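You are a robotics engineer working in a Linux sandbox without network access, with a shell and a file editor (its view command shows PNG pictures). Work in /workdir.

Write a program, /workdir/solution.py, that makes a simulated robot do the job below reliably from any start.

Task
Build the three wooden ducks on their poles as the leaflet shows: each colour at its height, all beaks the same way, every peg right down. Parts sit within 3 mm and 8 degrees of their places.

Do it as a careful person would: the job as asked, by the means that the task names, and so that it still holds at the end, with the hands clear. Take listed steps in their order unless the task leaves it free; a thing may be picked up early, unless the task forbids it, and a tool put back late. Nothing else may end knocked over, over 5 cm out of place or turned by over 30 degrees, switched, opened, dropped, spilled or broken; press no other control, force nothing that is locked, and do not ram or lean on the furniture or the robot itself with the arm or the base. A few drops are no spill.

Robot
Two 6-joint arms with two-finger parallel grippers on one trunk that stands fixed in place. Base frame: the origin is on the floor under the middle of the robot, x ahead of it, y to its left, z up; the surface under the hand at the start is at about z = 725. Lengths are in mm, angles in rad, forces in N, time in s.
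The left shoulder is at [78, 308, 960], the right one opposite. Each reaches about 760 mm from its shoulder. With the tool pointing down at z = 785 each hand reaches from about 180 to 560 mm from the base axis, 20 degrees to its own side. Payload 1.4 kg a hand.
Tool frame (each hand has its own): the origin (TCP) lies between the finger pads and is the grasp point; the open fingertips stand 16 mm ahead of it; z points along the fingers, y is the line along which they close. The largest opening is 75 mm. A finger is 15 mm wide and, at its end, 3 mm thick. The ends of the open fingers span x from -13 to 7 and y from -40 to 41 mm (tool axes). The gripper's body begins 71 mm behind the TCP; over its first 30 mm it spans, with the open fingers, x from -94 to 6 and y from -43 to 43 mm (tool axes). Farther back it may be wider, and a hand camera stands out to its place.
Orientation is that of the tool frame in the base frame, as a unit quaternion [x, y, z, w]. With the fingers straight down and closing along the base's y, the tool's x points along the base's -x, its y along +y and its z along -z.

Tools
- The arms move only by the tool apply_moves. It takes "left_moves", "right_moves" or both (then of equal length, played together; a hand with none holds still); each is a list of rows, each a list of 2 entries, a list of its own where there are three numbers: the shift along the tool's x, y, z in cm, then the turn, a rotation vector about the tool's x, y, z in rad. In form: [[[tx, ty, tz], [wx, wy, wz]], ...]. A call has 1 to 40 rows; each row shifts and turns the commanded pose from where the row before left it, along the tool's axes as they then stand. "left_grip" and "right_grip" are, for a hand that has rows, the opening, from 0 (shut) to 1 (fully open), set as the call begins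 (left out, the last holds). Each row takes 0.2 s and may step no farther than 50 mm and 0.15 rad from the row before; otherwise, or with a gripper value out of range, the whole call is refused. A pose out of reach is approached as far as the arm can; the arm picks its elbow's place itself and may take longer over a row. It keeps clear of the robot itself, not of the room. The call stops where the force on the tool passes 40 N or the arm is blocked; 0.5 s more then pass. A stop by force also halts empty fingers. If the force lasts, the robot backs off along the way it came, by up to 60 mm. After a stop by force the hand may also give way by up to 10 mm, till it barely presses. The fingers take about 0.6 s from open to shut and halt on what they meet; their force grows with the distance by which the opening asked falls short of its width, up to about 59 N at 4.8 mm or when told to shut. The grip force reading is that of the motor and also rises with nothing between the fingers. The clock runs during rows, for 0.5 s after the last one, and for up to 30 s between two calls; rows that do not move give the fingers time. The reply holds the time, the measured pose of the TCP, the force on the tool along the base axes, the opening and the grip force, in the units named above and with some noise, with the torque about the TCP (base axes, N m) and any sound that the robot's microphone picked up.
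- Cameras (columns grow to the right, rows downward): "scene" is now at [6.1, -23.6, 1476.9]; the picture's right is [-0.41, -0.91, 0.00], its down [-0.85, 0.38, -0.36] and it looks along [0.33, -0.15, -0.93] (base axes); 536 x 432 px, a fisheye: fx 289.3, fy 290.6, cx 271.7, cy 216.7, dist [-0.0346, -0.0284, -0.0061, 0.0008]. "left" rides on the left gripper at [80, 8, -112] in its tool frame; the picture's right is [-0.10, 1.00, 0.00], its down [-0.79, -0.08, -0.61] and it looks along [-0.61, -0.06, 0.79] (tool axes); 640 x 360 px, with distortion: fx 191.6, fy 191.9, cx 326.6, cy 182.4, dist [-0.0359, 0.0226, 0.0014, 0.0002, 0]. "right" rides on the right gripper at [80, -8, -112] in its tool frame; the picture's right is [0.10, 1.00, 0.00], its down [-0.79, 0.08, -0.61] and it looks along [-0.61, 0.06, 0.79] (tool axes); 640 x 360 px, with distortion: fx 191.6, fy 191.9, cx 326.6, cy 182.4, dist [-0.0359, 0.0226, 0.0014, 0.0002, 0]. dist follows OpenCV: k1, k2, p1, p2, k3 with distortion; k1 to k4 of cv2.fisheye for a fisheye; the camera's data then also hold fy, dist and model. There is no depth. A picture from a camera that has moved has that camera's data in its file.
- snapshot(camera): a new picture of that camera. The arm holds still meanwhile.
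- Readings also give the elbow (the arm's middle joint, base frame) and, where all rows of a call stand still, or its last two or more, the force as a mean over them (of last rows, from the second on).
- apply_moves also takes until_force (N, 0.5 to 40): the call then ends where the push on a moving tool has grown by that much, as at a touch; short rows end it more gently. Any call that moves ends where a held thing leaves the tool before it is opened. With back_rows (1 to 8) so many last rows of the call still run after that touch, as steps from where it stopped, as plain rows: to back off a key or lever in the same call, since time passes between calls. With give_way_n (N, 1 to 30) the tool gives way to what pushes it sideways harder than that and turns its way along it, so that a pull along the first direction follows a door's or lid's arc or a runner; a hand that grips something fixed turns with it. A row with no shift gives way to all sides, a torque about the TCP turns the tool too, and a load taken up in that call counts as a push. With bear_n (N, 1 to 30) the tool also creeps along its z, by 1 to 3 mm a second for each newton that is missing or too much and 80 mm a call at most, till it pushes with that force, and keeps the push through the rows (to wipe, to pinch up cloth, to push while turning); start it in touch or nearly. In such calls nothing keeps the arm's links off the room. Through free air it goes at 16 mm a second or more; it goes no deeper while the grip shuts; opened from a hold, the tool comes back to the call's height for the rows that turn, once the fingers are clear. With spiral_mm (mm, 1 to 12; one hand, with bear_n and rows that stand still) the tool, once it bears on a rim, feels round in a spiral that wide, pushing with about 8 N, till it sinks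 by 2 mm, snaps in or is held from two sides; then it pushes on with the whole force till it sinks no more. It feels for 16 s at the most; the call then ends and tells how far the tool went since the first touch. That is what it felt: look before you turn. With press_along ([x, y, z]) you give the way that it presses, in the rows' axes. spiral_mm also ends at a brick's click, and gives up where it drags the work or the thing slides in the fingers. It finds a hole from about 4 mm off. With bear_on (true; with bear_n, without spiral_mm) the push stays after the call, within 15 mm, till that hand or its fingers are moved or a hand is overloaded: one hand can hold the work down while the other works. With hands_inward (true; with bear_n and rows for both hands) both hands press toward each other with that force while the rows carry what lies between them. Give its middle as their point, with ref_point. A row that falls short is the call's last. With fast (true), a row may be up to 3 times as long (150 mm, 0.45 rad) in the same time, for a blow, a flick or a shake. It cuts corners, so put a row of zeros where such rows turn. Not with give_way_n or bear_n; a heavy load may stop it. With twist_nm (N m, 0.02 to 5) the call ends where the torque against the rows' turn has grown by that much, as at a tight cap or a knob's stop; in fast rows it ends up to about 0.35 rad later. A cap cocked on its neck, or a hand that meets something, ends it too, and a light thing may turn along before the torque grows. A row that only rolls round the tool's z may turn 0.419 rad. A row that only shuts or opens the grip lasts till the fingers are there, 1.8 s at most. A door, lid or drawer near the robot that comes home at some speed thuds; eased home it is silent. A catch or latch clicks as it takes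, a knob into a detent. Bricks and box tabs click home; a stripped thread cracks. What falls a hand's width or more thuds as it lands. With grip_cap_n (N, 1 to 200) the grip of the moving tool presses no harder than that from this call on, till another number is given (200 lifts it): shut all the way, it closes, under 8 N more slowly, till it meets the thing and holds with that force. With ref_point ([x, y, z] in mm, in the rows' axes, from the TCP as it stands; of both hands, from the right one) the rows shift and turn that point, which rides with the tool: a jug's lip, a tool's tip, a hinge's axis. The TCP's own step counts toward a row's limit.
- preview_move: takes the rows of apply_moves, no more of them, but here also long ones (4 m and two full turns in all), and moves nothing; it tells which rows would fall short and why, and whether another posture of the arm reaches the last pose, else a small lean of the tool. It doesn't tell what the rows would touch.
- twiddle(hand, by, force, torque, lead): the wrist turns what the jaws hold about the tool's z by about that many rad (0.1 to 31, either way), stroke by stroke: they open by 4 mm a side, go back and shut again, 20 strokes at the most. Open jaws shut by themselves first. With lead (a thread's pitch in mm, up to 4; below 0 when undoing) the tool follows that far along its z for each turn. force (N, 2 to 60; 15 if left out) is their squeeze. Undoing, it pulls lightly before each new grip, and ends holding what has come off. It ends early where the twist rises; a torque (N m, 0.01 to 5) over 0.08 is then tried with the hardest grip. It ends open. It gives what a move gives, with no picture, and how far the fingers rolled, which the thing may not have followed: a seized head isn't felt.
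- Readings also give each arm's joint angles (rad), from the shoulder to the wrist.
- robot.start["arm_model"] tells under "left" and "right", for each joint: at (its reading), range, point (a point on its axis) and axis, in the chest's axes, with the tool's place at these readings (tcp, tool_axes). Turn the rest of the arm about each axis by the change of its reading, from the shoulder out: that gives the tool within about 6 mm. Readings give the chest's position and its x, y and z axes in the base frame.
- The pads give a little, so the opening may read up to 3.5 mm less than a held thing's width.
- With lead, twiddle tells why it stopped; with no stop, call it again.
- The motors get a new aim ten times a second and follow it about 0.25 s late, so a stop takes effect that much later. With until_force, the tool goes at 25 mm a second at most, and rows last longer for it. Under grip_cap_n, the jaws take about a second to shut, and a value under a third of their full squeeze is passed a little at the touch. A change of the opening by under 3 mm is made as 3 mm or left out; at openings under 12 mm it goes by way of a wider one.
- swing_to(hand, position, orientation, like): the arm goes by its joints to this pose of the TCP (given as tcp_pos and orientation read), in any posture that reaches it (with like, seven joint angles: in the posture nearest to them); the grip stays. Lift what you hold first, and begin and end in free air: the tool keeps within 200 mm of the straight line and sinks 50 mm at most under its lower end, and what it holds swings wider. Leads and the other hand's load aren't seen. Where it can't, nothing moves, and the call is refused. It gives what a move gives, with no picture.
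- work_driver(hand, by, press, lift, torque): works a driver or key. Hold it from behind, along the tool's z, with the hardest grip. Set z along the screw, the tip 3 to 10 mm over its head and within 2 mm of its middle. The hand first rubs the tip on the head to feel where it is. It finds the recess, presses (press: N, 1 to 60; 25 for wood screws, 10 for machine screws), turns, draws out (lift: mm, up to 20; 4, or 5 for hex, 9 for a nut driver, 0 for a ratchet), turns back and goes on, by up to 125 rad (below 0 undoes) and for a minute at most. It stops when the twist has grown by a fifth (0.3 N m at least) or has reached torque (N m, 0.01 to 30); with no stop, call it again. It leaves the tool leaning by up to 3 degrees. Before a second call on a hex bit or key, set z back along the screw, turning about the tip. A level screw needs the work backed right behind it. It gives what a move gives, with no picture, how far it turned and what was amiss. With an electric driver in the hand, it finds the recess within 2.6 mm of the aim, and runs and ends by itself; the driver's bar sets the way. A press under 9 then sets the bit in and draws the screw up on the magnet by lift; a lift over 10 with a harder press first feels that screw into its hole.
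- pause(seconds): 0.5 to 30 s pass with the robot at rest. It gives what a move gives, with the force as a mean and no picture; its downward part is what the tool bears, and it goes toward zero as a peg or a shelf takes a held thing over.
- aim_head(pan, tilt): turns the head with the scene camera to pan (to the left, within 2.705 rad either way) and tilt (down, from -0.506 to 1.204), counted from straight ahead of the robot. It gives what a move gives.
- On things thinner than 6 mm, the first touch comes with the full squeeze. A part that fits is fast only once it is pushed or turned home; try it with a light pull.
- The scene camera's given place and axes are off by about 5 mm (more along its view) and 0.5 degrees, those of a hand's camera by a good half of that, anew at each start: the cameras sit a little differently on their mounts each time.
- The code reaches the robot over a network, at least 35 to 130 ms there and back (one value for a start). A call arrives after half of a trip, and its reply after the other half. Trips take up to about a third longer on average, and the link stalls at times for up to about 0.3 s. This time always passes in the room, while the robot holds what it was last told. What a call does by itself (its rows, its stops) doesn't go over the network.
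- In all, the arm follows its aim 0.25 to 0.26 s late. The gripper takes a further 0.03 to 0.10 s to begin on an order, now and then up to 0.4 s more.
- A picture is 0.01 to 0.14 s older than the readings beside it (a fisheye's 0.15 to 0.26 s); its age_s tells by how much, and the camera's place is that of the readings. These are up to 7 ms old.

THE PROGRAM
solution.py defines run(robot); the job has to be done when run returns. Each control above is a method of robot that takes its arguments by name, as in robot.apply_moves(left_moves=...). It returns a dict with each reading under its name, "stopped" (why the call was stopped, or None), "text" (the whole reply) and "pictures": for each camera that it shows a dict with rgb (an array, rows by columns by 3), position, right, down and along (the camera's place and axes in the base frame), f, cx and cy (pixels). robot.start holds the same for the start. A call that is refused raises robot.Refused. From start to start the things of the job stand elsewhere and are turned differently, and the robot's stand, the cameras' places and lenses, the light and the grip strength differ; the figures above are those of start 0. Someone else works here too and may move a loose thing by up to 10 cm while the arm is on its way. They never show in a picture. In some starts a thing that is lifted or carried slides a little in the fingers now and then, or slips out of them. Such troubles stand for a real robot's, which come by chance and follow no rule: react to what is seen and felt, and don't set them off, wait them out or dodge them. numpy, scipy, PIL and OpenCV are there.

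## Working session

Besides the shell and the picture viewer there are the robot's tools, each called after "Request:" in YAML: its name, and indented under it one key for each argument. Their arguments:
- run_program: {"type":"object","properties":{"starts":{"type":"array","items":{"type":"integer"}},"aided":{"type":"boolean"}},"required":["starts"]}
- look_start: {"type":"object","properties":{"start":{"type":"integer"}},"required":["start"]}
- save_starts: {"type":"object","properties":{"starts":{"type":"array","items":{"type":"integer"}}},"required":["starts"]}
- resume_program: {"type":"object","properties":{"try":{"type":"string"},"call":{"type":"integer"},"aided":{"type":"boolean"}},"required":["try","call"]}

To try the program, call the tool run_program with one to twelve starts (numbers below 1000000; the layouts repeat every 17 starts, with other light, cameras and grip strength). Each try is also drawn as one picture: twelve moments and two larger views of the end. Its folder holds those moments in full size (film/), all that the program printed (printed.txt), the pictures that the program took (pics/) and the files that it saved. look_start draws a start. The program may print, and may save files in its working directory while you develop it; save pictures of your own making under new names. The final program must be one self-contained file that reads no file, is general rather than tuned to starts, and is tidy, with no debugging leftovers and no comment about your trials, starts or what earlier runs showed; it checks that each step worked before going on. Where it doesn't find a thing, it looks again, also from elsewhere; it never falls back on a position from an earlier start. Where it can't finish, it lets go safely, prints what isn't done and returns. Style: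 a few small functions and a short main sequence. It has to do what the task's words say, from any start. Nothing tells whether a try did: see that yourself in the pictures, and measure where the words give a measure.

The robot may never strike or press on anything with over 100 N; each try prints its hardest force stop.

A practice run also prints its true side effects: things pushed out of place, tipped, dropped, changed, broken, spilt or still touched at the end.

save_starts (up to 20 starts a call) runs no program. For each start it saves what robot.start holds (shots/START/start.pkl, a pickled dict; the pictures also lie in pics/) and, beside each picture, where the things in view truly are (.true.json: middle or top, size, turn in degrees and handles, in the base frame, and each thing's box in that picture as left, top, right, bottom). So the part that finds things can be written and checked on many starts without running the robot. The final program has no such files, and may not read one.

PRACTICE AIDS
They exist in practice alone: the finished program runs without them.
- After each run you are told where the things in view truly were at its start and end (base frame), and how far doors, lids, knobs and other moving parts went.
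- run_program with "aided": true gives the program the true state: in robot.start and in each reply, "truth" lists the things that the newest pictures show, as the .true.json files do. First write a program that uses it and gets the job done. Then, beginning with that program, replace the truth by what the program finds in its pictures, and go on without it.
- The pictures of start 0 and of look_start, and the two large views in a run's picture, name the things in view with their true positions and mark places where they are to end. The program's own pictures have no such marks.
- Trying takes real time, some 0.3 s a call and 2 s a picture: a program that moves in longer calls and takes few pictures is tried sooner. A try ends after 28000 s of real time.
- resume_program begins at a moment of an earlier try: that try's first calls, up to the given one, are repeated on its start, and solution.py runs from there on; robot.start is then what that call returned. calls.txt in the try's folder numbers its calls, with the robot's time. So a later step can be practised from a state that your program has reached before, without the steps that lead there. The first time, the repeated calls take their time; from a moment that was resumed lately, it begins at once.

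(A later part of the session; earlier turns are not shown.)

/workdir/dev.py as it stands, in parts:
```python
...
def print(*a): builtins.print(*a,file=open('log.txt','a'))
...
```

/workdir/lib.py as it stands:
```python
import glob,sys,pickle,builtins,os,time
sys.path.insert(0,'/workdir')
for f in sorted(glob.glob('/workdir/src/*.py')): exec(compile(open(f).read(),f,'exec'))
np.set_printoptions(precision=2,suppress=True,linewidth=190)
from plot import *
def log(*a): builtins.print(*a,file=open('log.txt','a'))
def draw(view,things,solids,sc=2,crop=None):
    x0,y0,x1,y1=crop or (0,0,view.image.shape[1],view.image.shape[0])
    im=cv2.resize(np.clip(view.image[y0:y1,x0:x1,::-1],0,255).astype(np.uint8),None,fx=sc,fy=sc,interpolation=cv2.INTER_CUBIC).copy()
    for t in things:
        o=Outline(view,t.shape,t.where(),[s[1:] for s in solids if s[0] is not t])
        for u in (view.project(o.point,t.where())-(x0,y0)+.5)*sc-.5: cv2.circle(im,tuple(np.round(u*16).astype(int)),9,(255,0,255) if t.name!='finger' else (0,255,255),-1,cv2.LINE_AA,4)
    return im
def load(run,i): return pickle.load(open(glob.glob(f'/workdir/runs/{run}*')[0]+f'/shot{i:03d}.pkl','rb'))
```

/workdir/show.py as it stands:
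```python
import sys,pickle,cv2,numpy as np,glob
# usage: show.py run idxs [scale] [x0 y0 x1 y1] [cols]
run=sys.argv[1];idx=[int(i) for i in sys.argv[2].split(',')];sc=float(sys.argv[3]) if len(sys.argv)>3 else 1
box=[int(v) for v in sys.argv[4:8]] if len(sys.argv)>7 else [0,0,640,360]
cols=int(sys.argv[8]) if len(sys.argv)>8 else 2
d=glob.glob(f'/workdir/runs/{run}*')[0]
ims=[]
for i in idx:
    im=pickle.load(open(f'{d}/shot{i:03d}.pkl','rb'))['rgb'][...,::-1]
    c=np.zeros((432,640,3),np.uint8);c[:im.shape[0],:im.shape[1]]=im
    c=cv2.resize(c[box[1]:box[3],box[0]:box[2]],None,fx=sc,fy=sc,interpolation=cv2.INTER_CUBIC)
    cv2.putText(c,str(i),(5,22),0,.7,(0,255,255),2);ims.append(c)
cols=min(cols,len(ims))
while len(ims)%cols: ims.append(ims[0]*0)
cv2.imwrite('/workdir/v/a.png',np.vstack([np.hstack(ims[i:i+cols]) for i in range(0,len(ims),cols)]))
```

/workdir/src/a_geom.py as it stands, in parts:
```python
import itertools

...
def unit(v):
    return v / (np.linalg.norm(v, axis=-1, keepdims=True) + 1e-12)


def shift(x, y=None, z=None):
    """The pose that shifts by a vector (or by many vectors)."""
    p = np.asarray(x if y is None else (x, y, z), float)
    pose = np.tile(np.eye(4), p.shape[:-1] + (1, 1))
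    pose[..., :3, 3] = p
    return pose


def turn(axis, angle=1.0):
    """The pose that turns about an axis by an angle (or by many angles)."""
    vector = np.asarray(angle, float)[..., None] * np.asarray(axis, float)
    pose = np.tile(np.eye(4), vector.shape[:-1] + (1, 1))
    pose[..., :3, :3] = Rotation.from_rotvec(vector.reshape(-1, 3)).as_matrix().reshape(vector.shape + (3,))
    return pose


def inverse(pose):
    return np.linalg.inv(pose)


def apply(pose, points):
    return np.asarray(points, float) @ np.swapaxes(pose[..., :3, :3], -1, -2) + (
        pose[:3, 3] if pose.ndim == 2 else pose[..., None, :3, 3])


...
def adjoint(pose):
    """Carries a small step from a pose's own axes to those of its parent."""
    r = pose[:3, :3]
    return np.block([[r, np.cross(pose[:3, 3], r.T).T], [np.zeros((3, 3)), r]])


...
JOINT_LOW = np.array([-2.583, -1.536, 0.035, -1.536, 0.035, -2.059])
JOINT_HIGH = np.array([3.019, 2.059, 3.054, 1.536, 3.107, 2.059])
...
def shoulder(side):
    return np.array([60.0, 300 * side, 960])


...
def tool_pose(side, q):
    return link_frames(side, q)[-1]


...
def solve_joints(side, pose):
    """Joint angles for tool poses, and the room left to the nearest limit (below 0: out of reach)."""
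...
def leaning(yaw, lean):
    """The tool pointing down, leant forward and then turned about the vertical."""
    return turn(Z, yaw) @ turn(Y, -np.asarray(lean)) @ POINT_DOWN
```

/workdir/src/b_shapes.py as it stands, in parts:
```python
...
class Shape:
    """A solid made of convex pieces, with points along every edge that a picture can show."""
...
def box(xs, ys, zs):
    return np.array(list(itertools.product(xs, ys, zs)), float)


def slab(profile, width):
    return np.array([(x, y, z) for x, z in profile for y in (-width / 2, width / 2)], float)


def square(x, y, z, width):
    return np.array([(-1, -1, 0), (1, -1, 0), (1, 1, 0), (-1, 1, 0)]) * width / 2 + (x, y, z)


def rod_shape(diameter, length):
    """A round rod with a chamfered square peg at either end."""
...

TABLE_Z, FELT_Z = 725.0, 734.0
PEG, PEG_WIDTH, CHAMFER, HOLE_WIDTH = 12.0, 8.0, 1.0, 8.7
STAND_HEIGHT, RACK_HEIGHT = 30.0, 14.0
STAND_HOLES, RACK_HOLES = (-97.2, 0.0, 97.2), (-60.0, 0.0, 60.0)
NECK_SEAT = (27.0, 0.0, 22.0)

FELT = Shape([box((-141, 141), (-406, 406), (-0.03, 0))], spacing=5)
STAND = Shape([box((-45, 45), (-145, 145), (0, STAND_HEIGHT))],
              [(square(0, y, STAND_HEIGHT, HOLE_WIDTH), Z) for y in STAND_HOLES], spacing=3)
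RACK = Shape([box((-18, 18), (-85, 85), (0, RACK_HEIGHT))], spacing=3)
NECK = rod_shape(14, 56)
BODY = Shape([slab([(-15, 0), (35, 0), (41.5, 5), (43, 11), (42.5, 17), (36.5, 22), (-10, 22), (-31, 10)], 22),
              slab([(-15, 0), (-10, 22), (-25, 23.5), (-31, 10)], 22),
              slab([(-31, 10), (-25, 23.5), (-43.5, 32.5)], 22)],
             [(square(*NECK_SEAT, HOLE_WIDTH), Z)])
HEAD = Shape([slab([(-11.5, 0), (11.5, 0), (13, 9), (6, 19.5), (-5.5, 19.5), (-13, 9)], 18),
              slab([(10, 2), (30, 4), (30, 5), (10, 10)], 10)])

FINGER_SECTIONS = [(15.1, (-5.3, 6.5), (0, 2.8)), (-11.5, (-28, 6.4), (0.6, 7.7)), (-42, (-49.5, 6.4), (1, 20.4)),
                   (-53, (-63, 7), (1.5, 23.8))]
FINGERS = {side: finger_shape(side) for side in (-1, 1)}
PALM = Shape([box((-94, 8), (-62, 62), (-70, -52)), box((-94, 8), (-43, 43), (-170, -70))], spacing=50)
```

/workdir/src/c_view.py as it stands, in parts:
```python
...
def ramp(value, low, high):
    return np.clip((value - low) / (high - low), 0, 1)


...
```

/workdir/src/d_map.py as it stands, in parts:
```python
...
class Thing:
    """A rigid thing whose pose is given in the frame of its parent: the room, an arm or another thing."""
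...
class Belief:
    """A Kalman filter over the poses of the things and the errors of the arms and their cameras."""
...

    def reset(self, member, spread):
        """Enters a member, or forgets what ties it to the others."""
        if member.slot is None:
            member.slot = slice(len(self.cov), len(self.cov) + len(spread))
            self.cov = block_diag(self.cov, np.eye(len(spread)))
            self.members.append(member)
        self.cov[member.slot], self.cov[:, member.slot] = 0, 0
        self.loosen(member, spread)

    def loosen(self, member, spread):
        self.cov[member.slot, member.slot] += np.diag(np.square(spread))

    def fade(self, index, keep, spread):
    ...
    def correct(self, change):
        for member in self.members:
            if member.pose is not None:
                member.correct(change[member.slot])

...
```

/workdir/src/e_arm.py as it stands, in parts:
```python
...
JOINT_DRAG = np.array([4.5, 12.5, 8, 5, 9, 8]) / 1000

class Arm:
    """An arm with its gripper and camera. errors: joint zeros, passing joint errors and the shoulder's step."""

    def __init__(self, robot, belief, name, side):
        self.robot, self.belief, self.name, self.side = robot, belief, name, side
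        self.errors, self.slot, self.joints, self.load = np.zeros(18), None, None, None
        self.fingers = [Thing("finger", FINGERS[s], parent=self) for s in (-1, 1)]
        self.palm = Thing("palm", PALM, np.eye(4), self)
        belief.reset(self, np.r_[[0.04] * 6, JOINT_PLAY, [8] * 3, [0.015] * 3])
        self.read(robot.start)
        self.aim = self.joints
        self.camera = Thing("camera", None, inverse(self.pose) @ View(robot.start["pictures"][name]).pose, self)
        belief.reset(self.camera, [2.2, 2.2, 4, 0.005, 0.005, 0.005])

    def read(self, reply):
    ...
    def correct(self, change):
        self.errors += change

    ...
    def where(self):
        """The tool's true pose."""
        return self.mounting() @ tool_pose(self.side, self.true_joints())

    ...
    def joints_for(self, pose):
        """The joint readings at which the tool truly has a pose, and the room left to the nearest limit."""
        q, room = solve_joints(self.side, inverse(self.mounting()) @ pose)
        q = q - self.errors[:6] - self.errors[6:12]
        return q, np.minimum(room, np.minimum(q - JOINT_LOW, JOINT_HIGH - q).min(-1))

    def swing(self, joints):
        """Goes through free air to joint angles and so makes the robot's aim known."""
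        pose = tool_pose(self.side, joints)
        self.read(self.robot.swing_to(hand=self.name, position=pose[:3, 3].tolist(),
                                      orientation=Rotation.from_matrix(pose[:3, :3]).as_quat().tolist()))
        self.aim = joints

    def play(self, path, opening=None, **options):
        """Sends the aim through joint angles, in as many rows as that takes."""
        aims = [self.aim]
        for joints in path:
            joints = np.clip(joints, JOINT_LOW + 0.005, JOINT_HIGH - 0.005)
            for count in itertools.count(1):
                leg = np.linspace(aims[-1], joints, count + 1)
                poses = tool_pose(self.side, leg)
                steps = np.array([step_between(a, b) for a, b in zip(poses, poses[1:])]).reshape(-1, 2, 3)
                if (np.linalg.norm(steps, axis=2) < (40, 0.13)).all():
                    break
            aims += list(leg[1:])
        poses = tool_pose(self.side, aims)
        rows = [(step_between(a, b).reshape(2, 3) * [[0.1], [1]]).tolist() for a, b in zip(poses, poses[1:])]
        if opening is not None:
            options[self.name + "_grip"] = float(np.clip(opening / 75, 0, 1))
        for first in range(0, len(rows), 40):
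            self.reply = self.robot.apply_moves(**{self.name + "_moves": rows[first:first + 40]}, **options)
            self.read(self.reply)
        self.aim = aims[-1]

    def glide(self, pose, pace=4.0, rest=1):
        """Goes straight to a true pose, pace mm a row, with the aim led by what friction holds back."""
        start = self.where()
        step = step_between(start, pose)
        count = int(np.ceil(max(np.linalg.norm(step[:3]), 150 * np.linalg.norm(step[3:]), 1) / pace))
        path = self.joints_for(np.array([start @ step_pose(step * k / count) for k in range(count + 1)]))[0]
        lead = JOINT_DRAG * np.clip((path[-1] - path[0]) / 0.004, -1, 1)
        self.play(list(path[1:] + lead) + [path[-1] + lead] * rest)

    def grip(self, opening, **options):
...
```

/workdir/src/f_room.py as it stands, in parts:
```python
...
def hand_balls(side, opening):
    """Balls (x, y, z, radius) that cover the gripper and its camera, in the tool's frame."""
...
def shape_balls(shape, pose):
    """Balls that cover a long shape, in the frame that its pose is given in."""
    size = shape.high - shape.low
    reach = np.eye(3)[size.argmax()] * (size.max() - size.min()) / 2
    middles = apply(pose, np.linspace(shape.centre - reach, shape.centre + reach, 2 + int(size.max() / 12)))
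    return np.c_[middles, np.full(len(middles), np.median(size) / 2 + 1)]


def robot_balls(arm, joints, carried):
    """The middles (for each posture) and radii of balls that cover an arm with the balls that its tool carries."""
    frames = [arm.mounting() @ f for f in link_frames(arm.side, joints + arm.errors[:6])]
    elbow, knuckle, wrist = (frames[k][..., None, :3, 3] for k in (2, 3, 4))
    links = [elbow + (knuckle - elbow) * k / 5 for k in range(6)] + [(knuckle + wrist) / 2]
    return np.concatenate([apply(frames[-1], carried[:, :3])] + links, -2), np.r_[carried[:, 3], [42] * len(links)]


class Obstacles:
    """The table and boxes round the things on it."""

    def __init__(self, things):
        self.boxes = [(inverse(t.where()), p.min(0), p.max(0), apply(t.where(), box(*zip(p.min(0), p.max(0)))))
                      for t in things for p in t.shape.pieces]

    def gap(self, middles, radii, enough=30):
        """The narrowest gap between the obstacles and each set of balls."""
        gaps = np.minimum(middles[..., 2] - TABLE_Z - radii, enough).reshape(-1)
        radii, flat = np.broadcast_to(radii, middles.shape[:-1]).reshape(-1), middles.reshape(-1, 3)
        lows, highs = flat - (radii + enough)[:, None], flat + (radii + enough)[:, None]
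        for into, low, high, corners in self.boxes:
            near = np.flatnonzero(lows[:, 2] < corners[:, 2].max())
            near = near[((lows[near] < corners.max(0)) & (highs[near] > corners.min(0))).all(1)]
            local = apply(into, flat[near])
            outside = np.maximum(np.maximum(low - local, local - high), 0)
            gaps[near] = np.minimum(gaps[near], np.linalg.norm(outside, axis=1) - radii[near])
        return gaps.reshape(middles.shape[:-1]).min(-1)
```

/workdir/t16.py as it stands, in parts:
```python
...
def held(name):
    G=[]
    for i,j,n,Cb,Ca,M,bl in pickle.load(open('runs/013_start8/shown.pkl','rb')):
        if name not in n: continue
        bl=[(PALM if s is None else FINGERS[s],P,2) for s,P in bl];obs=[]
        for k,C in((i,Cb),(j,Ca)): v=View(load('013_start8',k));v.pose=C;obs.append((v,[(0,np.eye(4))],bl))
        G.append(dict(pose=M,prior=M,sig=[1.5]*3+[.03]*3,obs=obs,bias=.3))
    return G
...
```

View /workdir/start0/pics/000_scene.png

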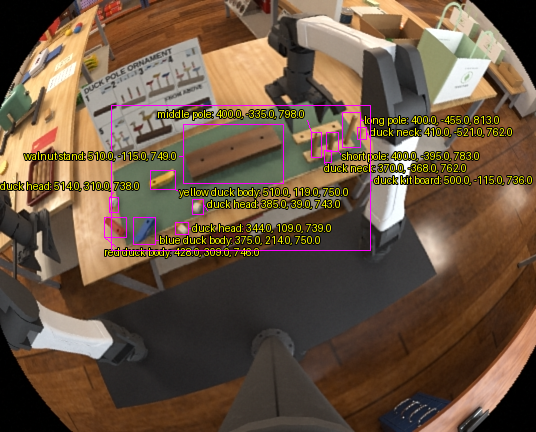

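```bash
cd /workdir; python3 - <<'E'
import re
s=open('src/b_shapes.py').read()
a=s.index('TABLE_Z, FELT_Z');b=s.index('FINGER_SECTIONS = ')
s=s[:a]+'''TABLE_Z, FELT_Z = 725.0, 734.0
PEG, PEG_WIDTH, CHAMFER, HOLE_WIDTH = 12.0, 8.0, 1.0, 8.6
STAND_HEIGHT, RACK_HEIGHT = 30.0, 14.0
STAND_HOLES, RACK_HOLES = (-97.2, 0.0, 97.2), (-60.0, 0.0, 60.0)
POLE_HOLE, NECK_HOLE = (5.5, 0.0, 0.0), (26.0, 0.0, 23.3)

FELT = Shape([box((-141, 141), (-406, 406), (-0.03, 0))], spacing=5)
BOARD = Shape([box((-145, 145), (-410, 410), (TABLE_Z - FELT_Z, 0))], spacing=50)
STAND = Shape([box((-45, 45), (-145, 145), (0, STAND_HEIGHT))],
              [(square(0, y, STAND_HEIGHT, HOLE_WIDTH), Z) for y in STAND_HOLES], spacing=3)
RACK = Shape([box((-18, 18), (-85, 85), (0, RACK_HEIGHT))], spacing=3)
BODY = Shape([slab([(-14.9, 0), (34.8, 0), (42.5, 6.7), (43.8, 12.5), (42.7, 17.8), (37.15, 23.3), (-7.7, 23.3),
                    (-30.7, 9.95)], 21.8),
              slab([(-14.9, 0), (-7.7, 23.3), (-24.6, 24.4), (-30.7, 9.95)], 21.8),
              slab([(-30.7, 9.95), (-24.6, 24.4), (-43.6, 31.9)], 21.8)],
             [(square(*NECK_HOLE, HOLE_WIDTH), Z), (square(*POLE_HOLE, HOLE_WIDTH), -Z)], rounding=0.45)
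HEAD = Shape([slab([(-11.95, 0), (11.6, 0), (13.7, 9.9), (6.4, 19.56), (-7.2, 19.56), (-14, 11.75)], 17.8),
              slab([(11, 1.9), (30.2, 3.7), (29.45, 6.5), (11, 11)], 9.7)],
             [(square(0, 0, 0, HOLE_WIDTH), -Z)], rounding=0.4)

FINGERTIP = 15.1
'''+s[b:].replace('[(15.1,','[(FINGERTIP,')
open('src/b_shapes.py','w').write(s)

s=open('src/d_map.py').read()
s=s.replace('''    def reset(self, member, spread):''','''    def reset(self, member, spread, frame=np.eye(4)):''')
s=s.replace('''        self.loosen(member, spread)

    def loosen(self, member, spread):
        self.cov[member.slot, member.slot] += np.diag(np.square(spread))
''','''        self.loosen(member, spread, frame)

    def loosen(self, member, spread, frame=np.eye(4)):
        """Adds doubt; that of a thing may be given in another frame, by its pose in the thing's own."""
        root = np.diag(spread) if len(spread) > 6 else adjoint(frame) * spread
        self.cov[member.slot, member.slot] += root @ root.T
''')
s=s.replace('''            if member.pose is not None:
                member.correct(change[member.slot])''','''            member.correct(change[member.slot])''')
open('src/d_map.py','w').write(s)

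s=open('src/e_arm.py').read()
s=s.replace("self.errors, self.slot, self.joints, self.load = np.zeros(18), None, None, None","self.errors, self.sag, self.slot, self.joints, self.aim_known = np.zeros(18), np.zeros(6), None, None, False")
s=s.replace('''        self.aim = joints

    def play''','''        self.aim, self.aim_known = joints, True

    def play''')
s=s.replace("< (40, 0.13)","< (30, 0.13)")
s=s.replace('''            self.reply = self.robot.apply_moves(**{self.name + "_moves": rows[first:first + 40]}, **options)
            self.read(self.reply)
        self.aim = aims[-1]
''','''            reply = self.robot.apply_moves(**{self.name + "_moves": rows[first:first + 40]}, **options)
            self.read(reply)
            if reply["stopped"]:
                self.aim, self.aim_known = self.joints, False
                raise Mishap(f"the {self.name} arm was stopped: {reply['stopped']}")
        self.aim = aims[-1]
''')
s=s.replace('''    def glide(self, pose, pace=4.0, rest=1):
        """Goes straight to a true pose, pace mm a row, with the aim led by what friction holds back."""''','''    def glide(self, pose, pace=4.0, learn=0.0):
        """Goes straight to a true pose, pace mm a row, with the aim led by what friction and weight hold back."""''')
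s=s.replace('''        lead = JOINT_DRAG * np.clip((path[-1] - path[0]) / 0.004, -1, 1)
        self.play(list(path[1:] + lead) + [path[-1] + lead] * rest)
''','''        lead = self.sag + JOINT_DRAG * np.clip((path[-1] - path[0]) / 0.004, -1, 1)
        self.play(list(path[1:] + lead) + [path[-1] + lead])
        self.sag = np.clip(self.sag + learn * (path[-1] - self.joints), -0.03, 0.03)
''')
s=s.replace('''class Arm:
''','''class Mishap(Exception):
    """A step did not go as it should."""


class Arm:
''')
open('src/e_arm.py','w').write(s)
E
cat > src/g_plan.py <<'E'

# ---------------------------------------------------------------- how parts are gripped and passed on

def degrees(*limits):
    return np.radians(np.arange(*limits))


def grips(centre, closing, down, angles, depth, width, cost=0.0):
    """Tool poses in a part's frame, either way round, whose fingertips reach depth beyond a centre."""
    rows = []
    for angle, way in itertools.product(angles, (1, -1)):
        along = turn(closing, angle)[:3, :3] @ down
        pose = shift(centre + (depth - FINGERTIP) * along)
        pose[:3, :3] = np.c_[np.cross(way * closing, along), way * closing, along]
        rows.append((pose, width, cost))
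    return rows


class Kind:
    """A sort of part: its shape, grips, the ways in which it may be laid down and the turns that change nothing."""

    def __init__(self, shape, grip_rows, rests, skews=(0.0,), twins=(np.eye(4),)):
        self.shape, self.rests, self.skews, self.twins = shape, rests, np.array(skews), np.array(twins)
        self.grips, self.widths, self.costs = (np.array(column) for column in zip(*grip_rows))

    def skewed(self, poses):
        """The poses, each rolled about the part's long axis by each of the skews."""
        return poses[:, None] @ shift(self.shape.centre) @ turn(X, self.skews) @ shift(-self.shape.centre)

    def lowered(self, poses, level):
        """The poses, moved up or down till the part's lowest corner is at a level."""
        return shift((level - apply(poses, self.shape.corners)[..., 2].min(-1))[..., None] * Z) @ poses


def rod_kind(diameter, length, height, rest):
    rows = [(flip @ turn(Z, yaw) @ shift(0, 0, height) @ leaning(0, lean) @ shift(0, 0, depth - FINGERTIP), diameter,
             abs(lean - 0.8) + (7 - depth) / 20)
            for flip in turn(X, (0, np.pi)) for yaw in degrees(0, 360, 15) for lean in degrees(15, 80, 10)
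            for depth in (7, 1)]
    twins = [flip @ quarter for flip in turn(X, (0, np.pi)) for quarter in turn(Z, degrees(0, 360, 90))]
    return Kind(rod_shape(diameter, length), rows, [rest], twins=twins)


UPRIGHT, ON_LEFT, ON_RIGHT = turn(X, (0, -np.pi / 2, np.pi / 2))
KINDS = {
    "body": Kind(BODY, [row for x, cost in ((5.5, 0), (-10, 0.3), (24, 0.3))
                        for row in grips(np.array([x, 0, 12]), Y, -Z, degrees(-50, 51, 10), 6, 21.8, cost)]
                 + [row for down in (Y, -Y) for row in grips(np.array([27, 0, 11.65]), Z, down, degrees(-40, 41, 10), 5, 23.3)],
                 [UPRIGHT, ON_LEFT, ON_RIGHT], degrees(-30, 31, 15)),
    "head": Kind(HEAD, grips(np.array([0, 0, 10.5]), Y, -Z, degrees(-50, 51, 10), 5, 17.8)
                 + grips(np.array([8.1, 0, 9]), X, -Z, degrees(-130, 131, 10), 4, 44.2, 0.2),
                 [UPRIGHT], degrees(-30, 31, 15)),
    "neck": rod_kind(14, 56, 3, UPRIGHT),
    **{name: rod_kind(16, length, length / 2 - 28, ON_LEFT)
       for name, length in (("short pole", 94), ("middle pole", 124), ("long pole", 154))},
}
PICK_MARGIN, SKEW_MARGIN, RELEASE_MARGIN = 18.0, 30.0, 12.0
APPROACH = 45.0


def backed_off(tools, distance):
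    """Tool poses drawn back from a grip: upward, as far as the fingers' planes allow."""
    closing = tools[..., :3, 1]
    return shift(distance * unit(Z - closing * closing[..., 2:] - 0.25 * tools[..., :3, 2])) @ tools


def tool_costs(arm, tools, openings, obstacles, rise=0.0):
    """How awkward it is to have the tool at poses, to come down by rise to them and to back off; inf where it can't."""
    shape, tools = tools.shape[:-2], tools.reshape(-1, 4, 4)
    openings, costs = np.broadcast_to(openings, shape).reshape(-1), np.full(len(tools), np.inf)
    for opening in np.unique(openings):
        index, balls = np.flatnonzero(openings == opening), hand_balls(arm.side, opening)
        index = index[(tools[index, 2, None, :3] @ balls[:, :3].T)[:, 0].min(1) + tools[index, 2, 3] > TABLE_Z]
        worst = np.zeros(len(index))
        for move in (lambda t: t, lambda t: backed_off(t, APPROACH), lambda t: shift(0, 0, rise) @ t)[:2 + (rise > 0)]:
            if len(index):
                joints, room = arm.joints_for(move(tools[index]))
                index, worst, joints, room = (a[room > 0.04] for a in (index, worst, joints, room))
            if len(index):
                ground, gap = obstacles.gaps(*robot_balls(arm, joints, balls))
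                worst = np.maximum(worst, 1.5 * ramp(room, 0.3, 0.04) ** 2 + 1.5 * ramp(gap, 16, 2) ** 2 + ramp(ground, 2, 0))
                index, worst = (a[(gap > 2) & (ground > 0)] for a in (index, worst))
        costs[index] = worst
    return costs.reshape(shape)


class Plan:
    """The ways by which a part of a kind can reach its seat: straight, or laid down and gripped anew on the way.

    stops are poses to which a held part may be taken, and values what is left to do from each."""

    def __init__(self, arms, kind, seat, obstacles):
        self.arms, self.kind, self.obstacles = arms, kind, obstacles
        self.stops, self.values, self.rests = seat @ kind.twins, np.zeros(len(kind.twins)), [None] * len(kind.twins)
        self.held = {arm: self.stop_costs(arm, kind.grips, kind.widths).min(0) + kind.costs for arm in arms}

    def stop_costs(self, arm, grip_poses, widths, first=0):
        """What is left to do, for each stop and each grip, if the held part is taken there."""
        tools = self.stops[first:, None] @ grip_poses
        rise = PEG + APPROACH / 2 if first == 0 else 0
        return tool_costs(arm, tools, widths + RELEASE_MARGIN, self.obstacles, rise) + self.values[first:, None]

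    def pick_costs(self, arm, poses, obstacles, skews):
        """What is left to do, for each pose of a lying part, skew and grip."""
        kind, useful = self.kind, np.isfinite(self.held[arm])
        tools = kind.skewed(poses)[:, skews, None] @ kind.grips[useful]
        skew = abs(kind.skews[skews, None])
        costs = np.full(tools.shape[:2] + useful.shape, np.inf)
        costs[..., useful] = (tool_costs(arm, tools, kind.widths[useful] + PICK_MARGIN + SKEW_MARGIN * skew, obstacles)
                              + self.held[arm][useful] + 3 * skew + 2 * abs(tools[..., 2, 1]))
        return costs

    def best_pick(self, pose, obstacles):
        """The cost, arm, skew and grip of the best way to take up a part."""
        costs = np.array([self.pick_costs(arm, pose[None], obstacles, slice(None))[0] for arm in self.arms])
        arm, skew, grip = np.unravel_index(costs.argmin(), costs.shape)
        return costs.min(), self.arms[arm], skew, grip

    def extend(self, rests):
        """Adds the best of these resting poses as stops on the way."""
        kind, first = self.kind, len(self.stops)
        values = 1.5 + np.min([self.pick_costs(arm, rests, self.obstacles, kind.skews == 0).min((1, 2))
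                               for arm in self.arms], 0)
        best = [k for k in np.argsort(values)[:60] if np.isfinite(values[k])]
        if best:
            self.stops = np.vstack([self.stops, *kind.lowered(kind.skewed(rests[best]), FELT_Z + 1 + 6 * abs(kind.skews))])
            self.values = np.r_[self.values, (values[best, None] + abs(kind.skews)).reshape(-1)]
            self.rests += [rests[k] for k in best for _ in kind.skews]
            for arm in self.arms:
                self.held[arm] = np.minimum(self.held[arm], self.stop_costs(arm, kind.grips, kind.widths, first).min(0) + kind.costs)


def free_rests(kind, board, obstacles, rng, count=500):
    """Random resting poses on the front of the felt, with room round them."""
    places = shift(rng.uniform((-130, -380, 0), (0, 380, 0), (count, 3))) @ turn(Z, rng.uniform(-np.pi, np.pi, count))
    poses = board @ places @ np.array(kind.rests)[rng.integers(len(kind.rests), size=count)] @ shift(-kind.shape.centre)
    poses = kind.lowered(poses, FELT_Z)
    balls = shape_balls(kind.shape, np.eye(4))
    middles = apply(poses, balls[:, :3])
    inside = (abs(apply(inverse(board), middles)[..., :2]) < (125, 385)).all((1, 2))
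    return poses[inside & (obstacles.gaps(middles, balls[:, 3])[1] > 18)]


def find_route(arm, goal, balls, obstacles, rng):
    """Postures from the arm's own to a goal, with straight legs between them that keep clear of everything."""
    ends = np.array([arm.joints, goal])
    end_balls, radii = robot_balls(arm, ends, balls)
    end_gaps = np.minimum(*obstacles.gaps(end_balls, radii))

    @functools.lru_cache(None)
    def clear(a, b):
        leg = np.linspace(nodes[a], nodes[b], 2 + int(abs(nodes[a] - nodes[b]).max() / 0.03))
        middles = robot_balls(arm, leg, balls)[0]
        away = np.linalg.norm(middles[:, None] - end_balls, axis=-1).max(-1)
        return (np.minimum(*obstacles.gaps(middles, radii)) > np.minimum(25, (end_gaps - 2 + 0.15 * away).min(1))).all()

    nodes, near = list(ends), ([0], [1])
    for spread in (0, 0.1, 0.25, 0.5):
        for end, numbers in zip(ends, near):
            pose = tool_pose(arm.side, end)
            inward = unit((shoulder(arm.side) - pose[:3, 3]) * (1, 1, 0))
            for up, back in ((40, 0), (90, 0), (150, 0), (220, 0), (20, 70), (80, 70), (160, 70), (80, 150), (200, 150)):
                joints, room = solve_joints(arm.side, shift(up * Z + back * inward) @ pose)
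                joints = joints + rng.normal(0, spread, 6)
                if room > -0.3 and tool_pose(arm.side, joints)[0, 3] > 180:
                    numbers.append(len(nodes))
                    nodes.append(np.clip(joints, JOINT_LOW + 0.05, JOINT_HIGH - 0.05))
        routes = sorted(([0, a, b, 1] for a in near[0] for b in near[1]),
                        key=lambda r: np.linalg.norm(np.diff([nodes[k] for k in r], axis=0), axis=1).sum())
        for _, a, b, _ in routes:
            if clear(0, a) and clear(b, 1) and clear(a, b):
                return [nodes[k] for k in dict.fromkeys((0, a, b, 1))][1:]
    raise Mishap(f"the {arm.name} arm finds no clear way")
E
python3 - <<'E'
s=open('/workdir/src/f_room.py').read()
a=s.index('class Obstacles')
s=s[:a]+'''class Obstacles:
    """The table with the board, and boxes round the things on them."""

    def __init__(self, board, things):
        self.board, *self.boxes = [(inverse(pose), p.min(0), p.max(0), apply(pose, box(*zip(p.min(0), p.max(0)))))
                                   for pose, shape in [(board, BOARD)] + [(t.where(), t.shape) for t in things]
                                   for p in shape.pieces]

    def gaps(self, middles, radii, enough=30):
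        """For each set of balls, its narrowest gap to the ground and that to the things."""
        size, flat = middles.shape[:-1], middles.reshape(-1, 3)
        radii = np.broadcast_to(radii, size).reshape(-1)
        lows, highs = flat - (radii + enough)[:, None], flat + (radii + enough)[:, None]
        ground, things = np.minimum(flat[:, 2] - TABLE_Z - radii, enough), np.full(len(flat), float(enough))
        for gaps, (into, low, high, corners) in [(ground, self.board)] + [(things, b) for b in self.boxes]:
            near = np.flatnonzero(lows[:, 2] < corners[:, 2].max())
            near = near[((lows[near] < corners.max(0)) & (highs[near] > corners.min(0))).all(1)]
            local = apply(into, flat[near])
            outside = np.maximum(np.maximum(low - local, local - high), 0)
            gaps[near] = np.minimum(gaps[near], np.linalg.norm(outside, axis=1) - radii[near])
        return ground.reshape(size).min(-1), things.reshape(size).min(-1)
'''
open('/workdir/src/f_room.py','w').write(s)
s=open('/workdir/src/a_geom.py').read().replace('import itertools','import functools\nimport itertools',1)
open('/workdir/src/a_geom.py','w').write(s)
E
cat > t20.py <<'E'
from lib import *
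import json
D=np.radians
class Fake:
    def __init__(s,n): s.start=pickle.load(open(f'shots/{n}/start.pkl','rb'))
def truth(n):
    th={}
    for c in ['scene','left','right']:
        for t in json.load(open(f'shots/{n}/pics/000_{c}.true.json'))['things']: th[(t['name'],tuple(t['centre']))]=t
    return list(th.values())
DUCKS=(('yellow','long pole',0),('red','short pole',97.2),('blue','middle pole',-97.2))
def half(k): return KINDS[k].shape.high[2]
def world(n):
    tr=truth(n);c=[t for t in tr if 'long pole' in t['name']][0]['centre'];board=shift(c[0]+100,c[1]+340,734)
    fixed=[Thing('stand',STAND,board@shift(10,0,0))]+[Thing('rack',RACK,board@shift(dx,-280,0)) for dx in(-100,-25)];parts=[]
    for t in tr:
        nm=t['name'];k=nm if 'pole' in nm else nm.split()[-1]
        if k not in KINDS: continue
        K=KINDS[k];M=shift(t['centre'])@turn(Z,D(t['yaw']+180))@(ON_LEFT if t['tilt']>80 else UPRIGHT)@shift(-K.shape.centre)
        if 0<t['tilt']<80: M=K.lowered(M,734)
        p=Thing(nm,K.shape,M);p.kind=k;parts.append(p)
    return board,fixed,parts
if __name__=='__main__':
  rng=np.random.default_rng(0)
  for n in map(int,sys.argv[1:]):
    B=Belief();r=Fake(n);arms=[Arm(r,B,'left',1),Arm(r,B,'right',-1)];board,fixed,parts=world(n);loose=list(parts);base={};out=[];t0=time.time()
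    for step in range(4):
        for col,pole,y in DUCKS:
            k=(pole,'body','neck','head')[step]
            seat=[lambda:fixed[0].pose@shift(0,y,30-12+half(pole))@turn(Z,np.pi/2),lambda:base[col].pose@shift(0,0,half(pole)-12)@shift(-np.array(POLE_HOLE)),lambda:base[col].pose@shift(NECK_HOLE)@shift(0,0,16),lambda:base[col].pose@shift(0,0,16)][step]()
            cand=[p for p in loose if p.kind==k and (k!='body' or col in p.name)]
            ob=Obstacles(board,fixed+[p for p in parts if len(cand)>1 or p not in cand]);P=Plan(arms,KINDS[k],seat,ob);g0=[round(float(P.held[a].min()),1) for a in arms]
            for lev in range(4):
                best=min([(P.best_pick(p.pose,Obstacles(board,fixed+[q for q in parts if q is not p])),p) for p in cand],key=lambda b:b[0][0])
                if best[0][0]<2+2*lev or lev==3: break
                P.extend(free_rests(KINDS[k],board,ob,rng))
            (c,arm,sk,g),p=best
            out.append('%s%s %s%.1f/%d%s%s'%(col[0],k[0] if step else 'p',arm.name[0].upper(),c,lev,'s' if KINDS[k].skews[sk] else '','' if step in(0,2) else '(%s,%s)'%tuple(g0)))
            p.pose=seat;base[col]=p;loose.remove(p)
    print(n,board[:2,3],'%.0fs'%(time.time()-t0),' | '.join(out))
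E
python3 t20.py 8 5 4
```

```text
8 [500. -15.] 11s yp R0.0/0 | rp R0.0/0 | bp L0.0/0 | yb L0.3/0(0.3,0.3) | rb L0.9/0(0.3,0.7) | bb L1.8/1(0.8,0.3) | yn R0.3/0 | rn R0.3/0 | bn R0.3/0 | yh L0.7/0(0.3,0.3) | rh L0.4/0(0.2,0.3) | bh L3.0/1(inf,0.4)
5 [450.  35.] 11s yp R0.0/0 | rp R0.0/0 | bp L0.0/0 | yb L0.3/0(0.3,0.3) | rb L0.3/0(0.3,0.7) | bb L1.0/0(1.0,0.3) | yn L0.3/0 | rn R0.3/0 | bn R0.4/0 | yh L0.5/0(0.3,0.3) | rh L0.2/0(0.2,0.3) | bh L1.9/1(1.5,0.4)
4 [ 600. -115.] 14s yp R0.0/0 | rp R0.0/0 | bp R0.0/0 | yb Linf/3s(0.7,0.7) | rb Linf/3s(0.9,0.7) | bb Linf/3s(0.9,1.1) | yn R0.3/0 | rn R0.3/0 | bn R1.1/0 | yh L1.9/0s(0.3,0.3) | rh L2.0/1(0.3,0.3) | bh Linf/3s(inf,inf)
```

```bash
cd /workdir; ls runs v; ls runs/003*/ runs/004*/ | head -40
```

```text
runs:
002_start1
003_start0
004_start0
005_start0
006_start17
006_start8
007_start12
007_start2
008_start12
008_start2
009_start0
010_start0
011_start0
011_start5
012_start0
013_start8

v:
a.png
b.png
m0.png
m1.png
m2.png
runs/003_start0/:
calls.txt
film
film.png
pics
printed.txt
solution.py

runs/004_start0/:
calls.txt
film
film.png
pics
printed.txt
shot000.pkl
shot001.pkl
shot002.pkl
shot003.pkl
shot004.pkl
shot005.pkl
shot006.pkl
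shot007.pkl
shot008.pkl
solution.py
```

```bash
cd /workdir; ls runs/003_start0/pics; python3 show.py 004 0,1,2,3,4,5,6,7,8 0.6 0 0 640 360 3
```

```text
000_left.json
000_left.png
000_right.json
000_right.png
000_scene.json
000_scene.png
003_left.json
003_left.png
005_scene.json
005_scene.png
```

View /workdir/v/a.png

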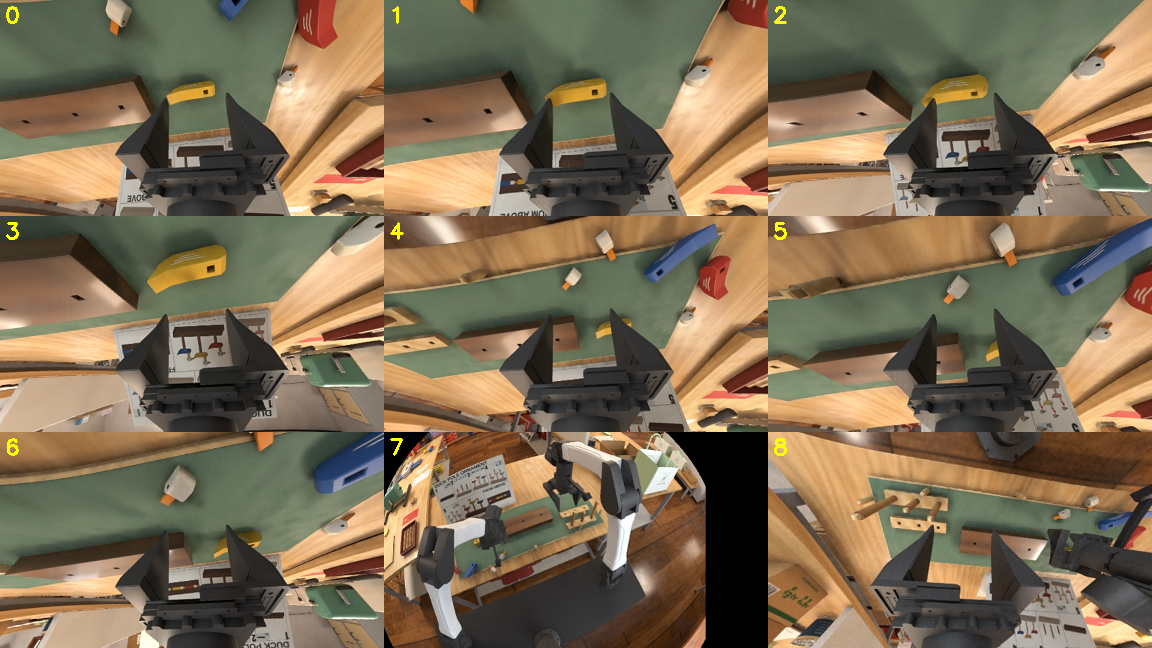

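```bash
cd /workdir; python3 - <<'E'
import pickle,cv2,numpy as np
a=cv2.imread('runs/003_start0/pics/003_left.png');print(a.shape)
b=pickle.load(open('runs/004_start0/shot003.pkl','rb'))['rgb'][...,::-1]
b=cv2.resize(cv2.rotate(np.ascontiguousarray(b[165:275,270:400]),cv2.ROTATE_180),None,fx=4.9,fy=4.9,interpolation=cv2.INTER_CUBIC)
cv2.imwrite('v/a.png',np.vstack([cv2.rotate(a,cv2.ROTATE_180)[:,:b.shape[1]],b]))
E
```

```text
(360, 640, 3)
```

View /workdir/v/a.png

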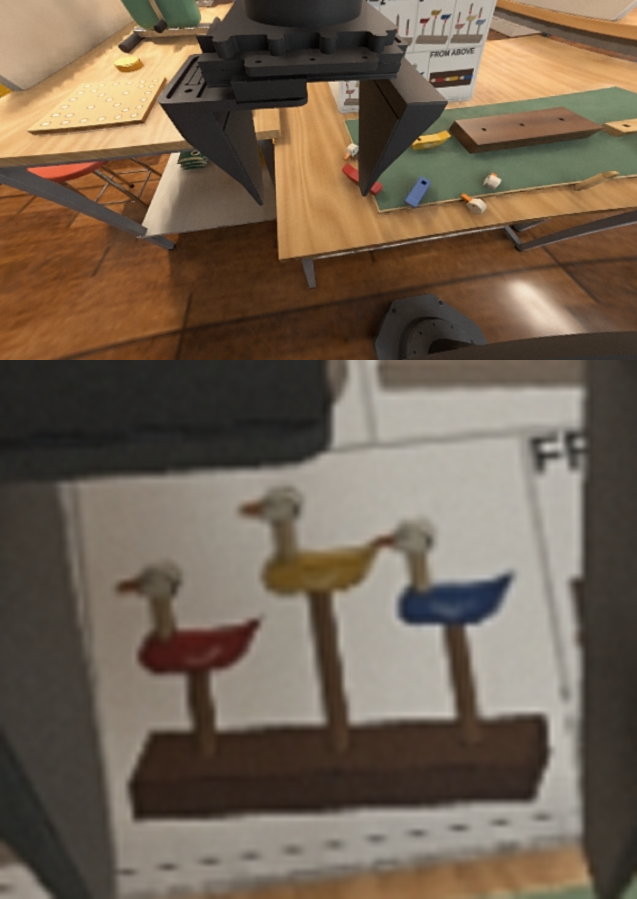

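```bash
cd /workdir; python3 - <<'E'
s=open('src/g_plan.py').read()
s=s.replace("tool_costs(arm, tools, widths + RELEASE_MARGIN, self.obstacles, rise)","tool_costs(arm, tools, widths + 1, self.obstacles, rise)")
s=s.replace("FELT_Z + 1 + 6 * abs(kind.skews))","FELT_Z + 2)")
s=s.replace("self.stops, self.values, self.rests = seat @ kind.twins, np.zeros(len(kind.twins)), [None] * len(kind.twins)",
"self.stops = shift(0, 0, PEG / 2) @ seat @ kind.twins\n        self.values, self.rests = np.zeros(len(kind.twins)), [None] * len(kind.twins)")
s=s.replace("rise = PEG + APPROACH / 2 if first == 0 else 0","rise = HOVER + PEG / 2 if first == 0 else 0")
s=s.replace("APPROACH = 45.0","APPROACH, HOVER = 45.0, 25.0")
s=s.replace('''[row for x, cost in ((5.5, 0), (-10, 0.3), (24, 0.3))
                        for row in grips(np.array([x, 0, 12]), Y, -Z, degrees(-50, 51, 10), 6, 21.8, cost)]''','''[row for x, z, cost in ((5.5, 12, 0), (5.5, 15, 0.1), (-10, 12, 0.3), (24, 12, 0.3))
                        for row in grips(np.array([x, 0, z]), Y, -Z, degrees(-50, 51, 10), 6, 21.8, cost)]''')
open('src/g_plan.py','w').write(s)
E
python3 t20.py 4 1 3
```

```text
4 [ 600. -115.] 13s yp R0.0/0 | rp R0.0/0 | bp R0.0/0 | yb R3.5/2(0.6,0.6) | rb L2.8/1(0.7,0.6) | bb R2.9/1(0.7,0.9) | yn R0.0/0 | rn R0.0/0 | bn R1.0/0 | yh L2.0/0s(0.5,0.5) | rh L2.2/1(0.5,0.5) | bh Linf/3s(inf,inf)
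1 [600.  35.] 20s yp R0.2/0 | rp R0.3/0 | bp R0.0/0 | yb L3.1/1(0.6,0.6) | rb L4.2/2(1.2,1.2) | bb L2.8/1(0.7,0.9) | yn L0.1/0 | rn R1.5/1 | bn R0.1/0 | yh L0.8/0(0.5,0.5) | rh L0.9/0(0.5,0.8) | bh Linf/3s(inf,inf)
3 [ 550. -115.] 89s yp R0.0/0 | rp R0.0/0 | bp R0.0/0 | yb R5.1/2(0.6,0.6) | rb L2.8/1(1.3,0.6) | bb L3.6/1(0.7,inf) | yn R0.0/0 | rn R0.0/0 | bn Linf/3 | yh L1.9/0s(0.5,0.5) | rh L0.9/0(0.5,0.5) | bh Linf/3s(inf,inf)
```

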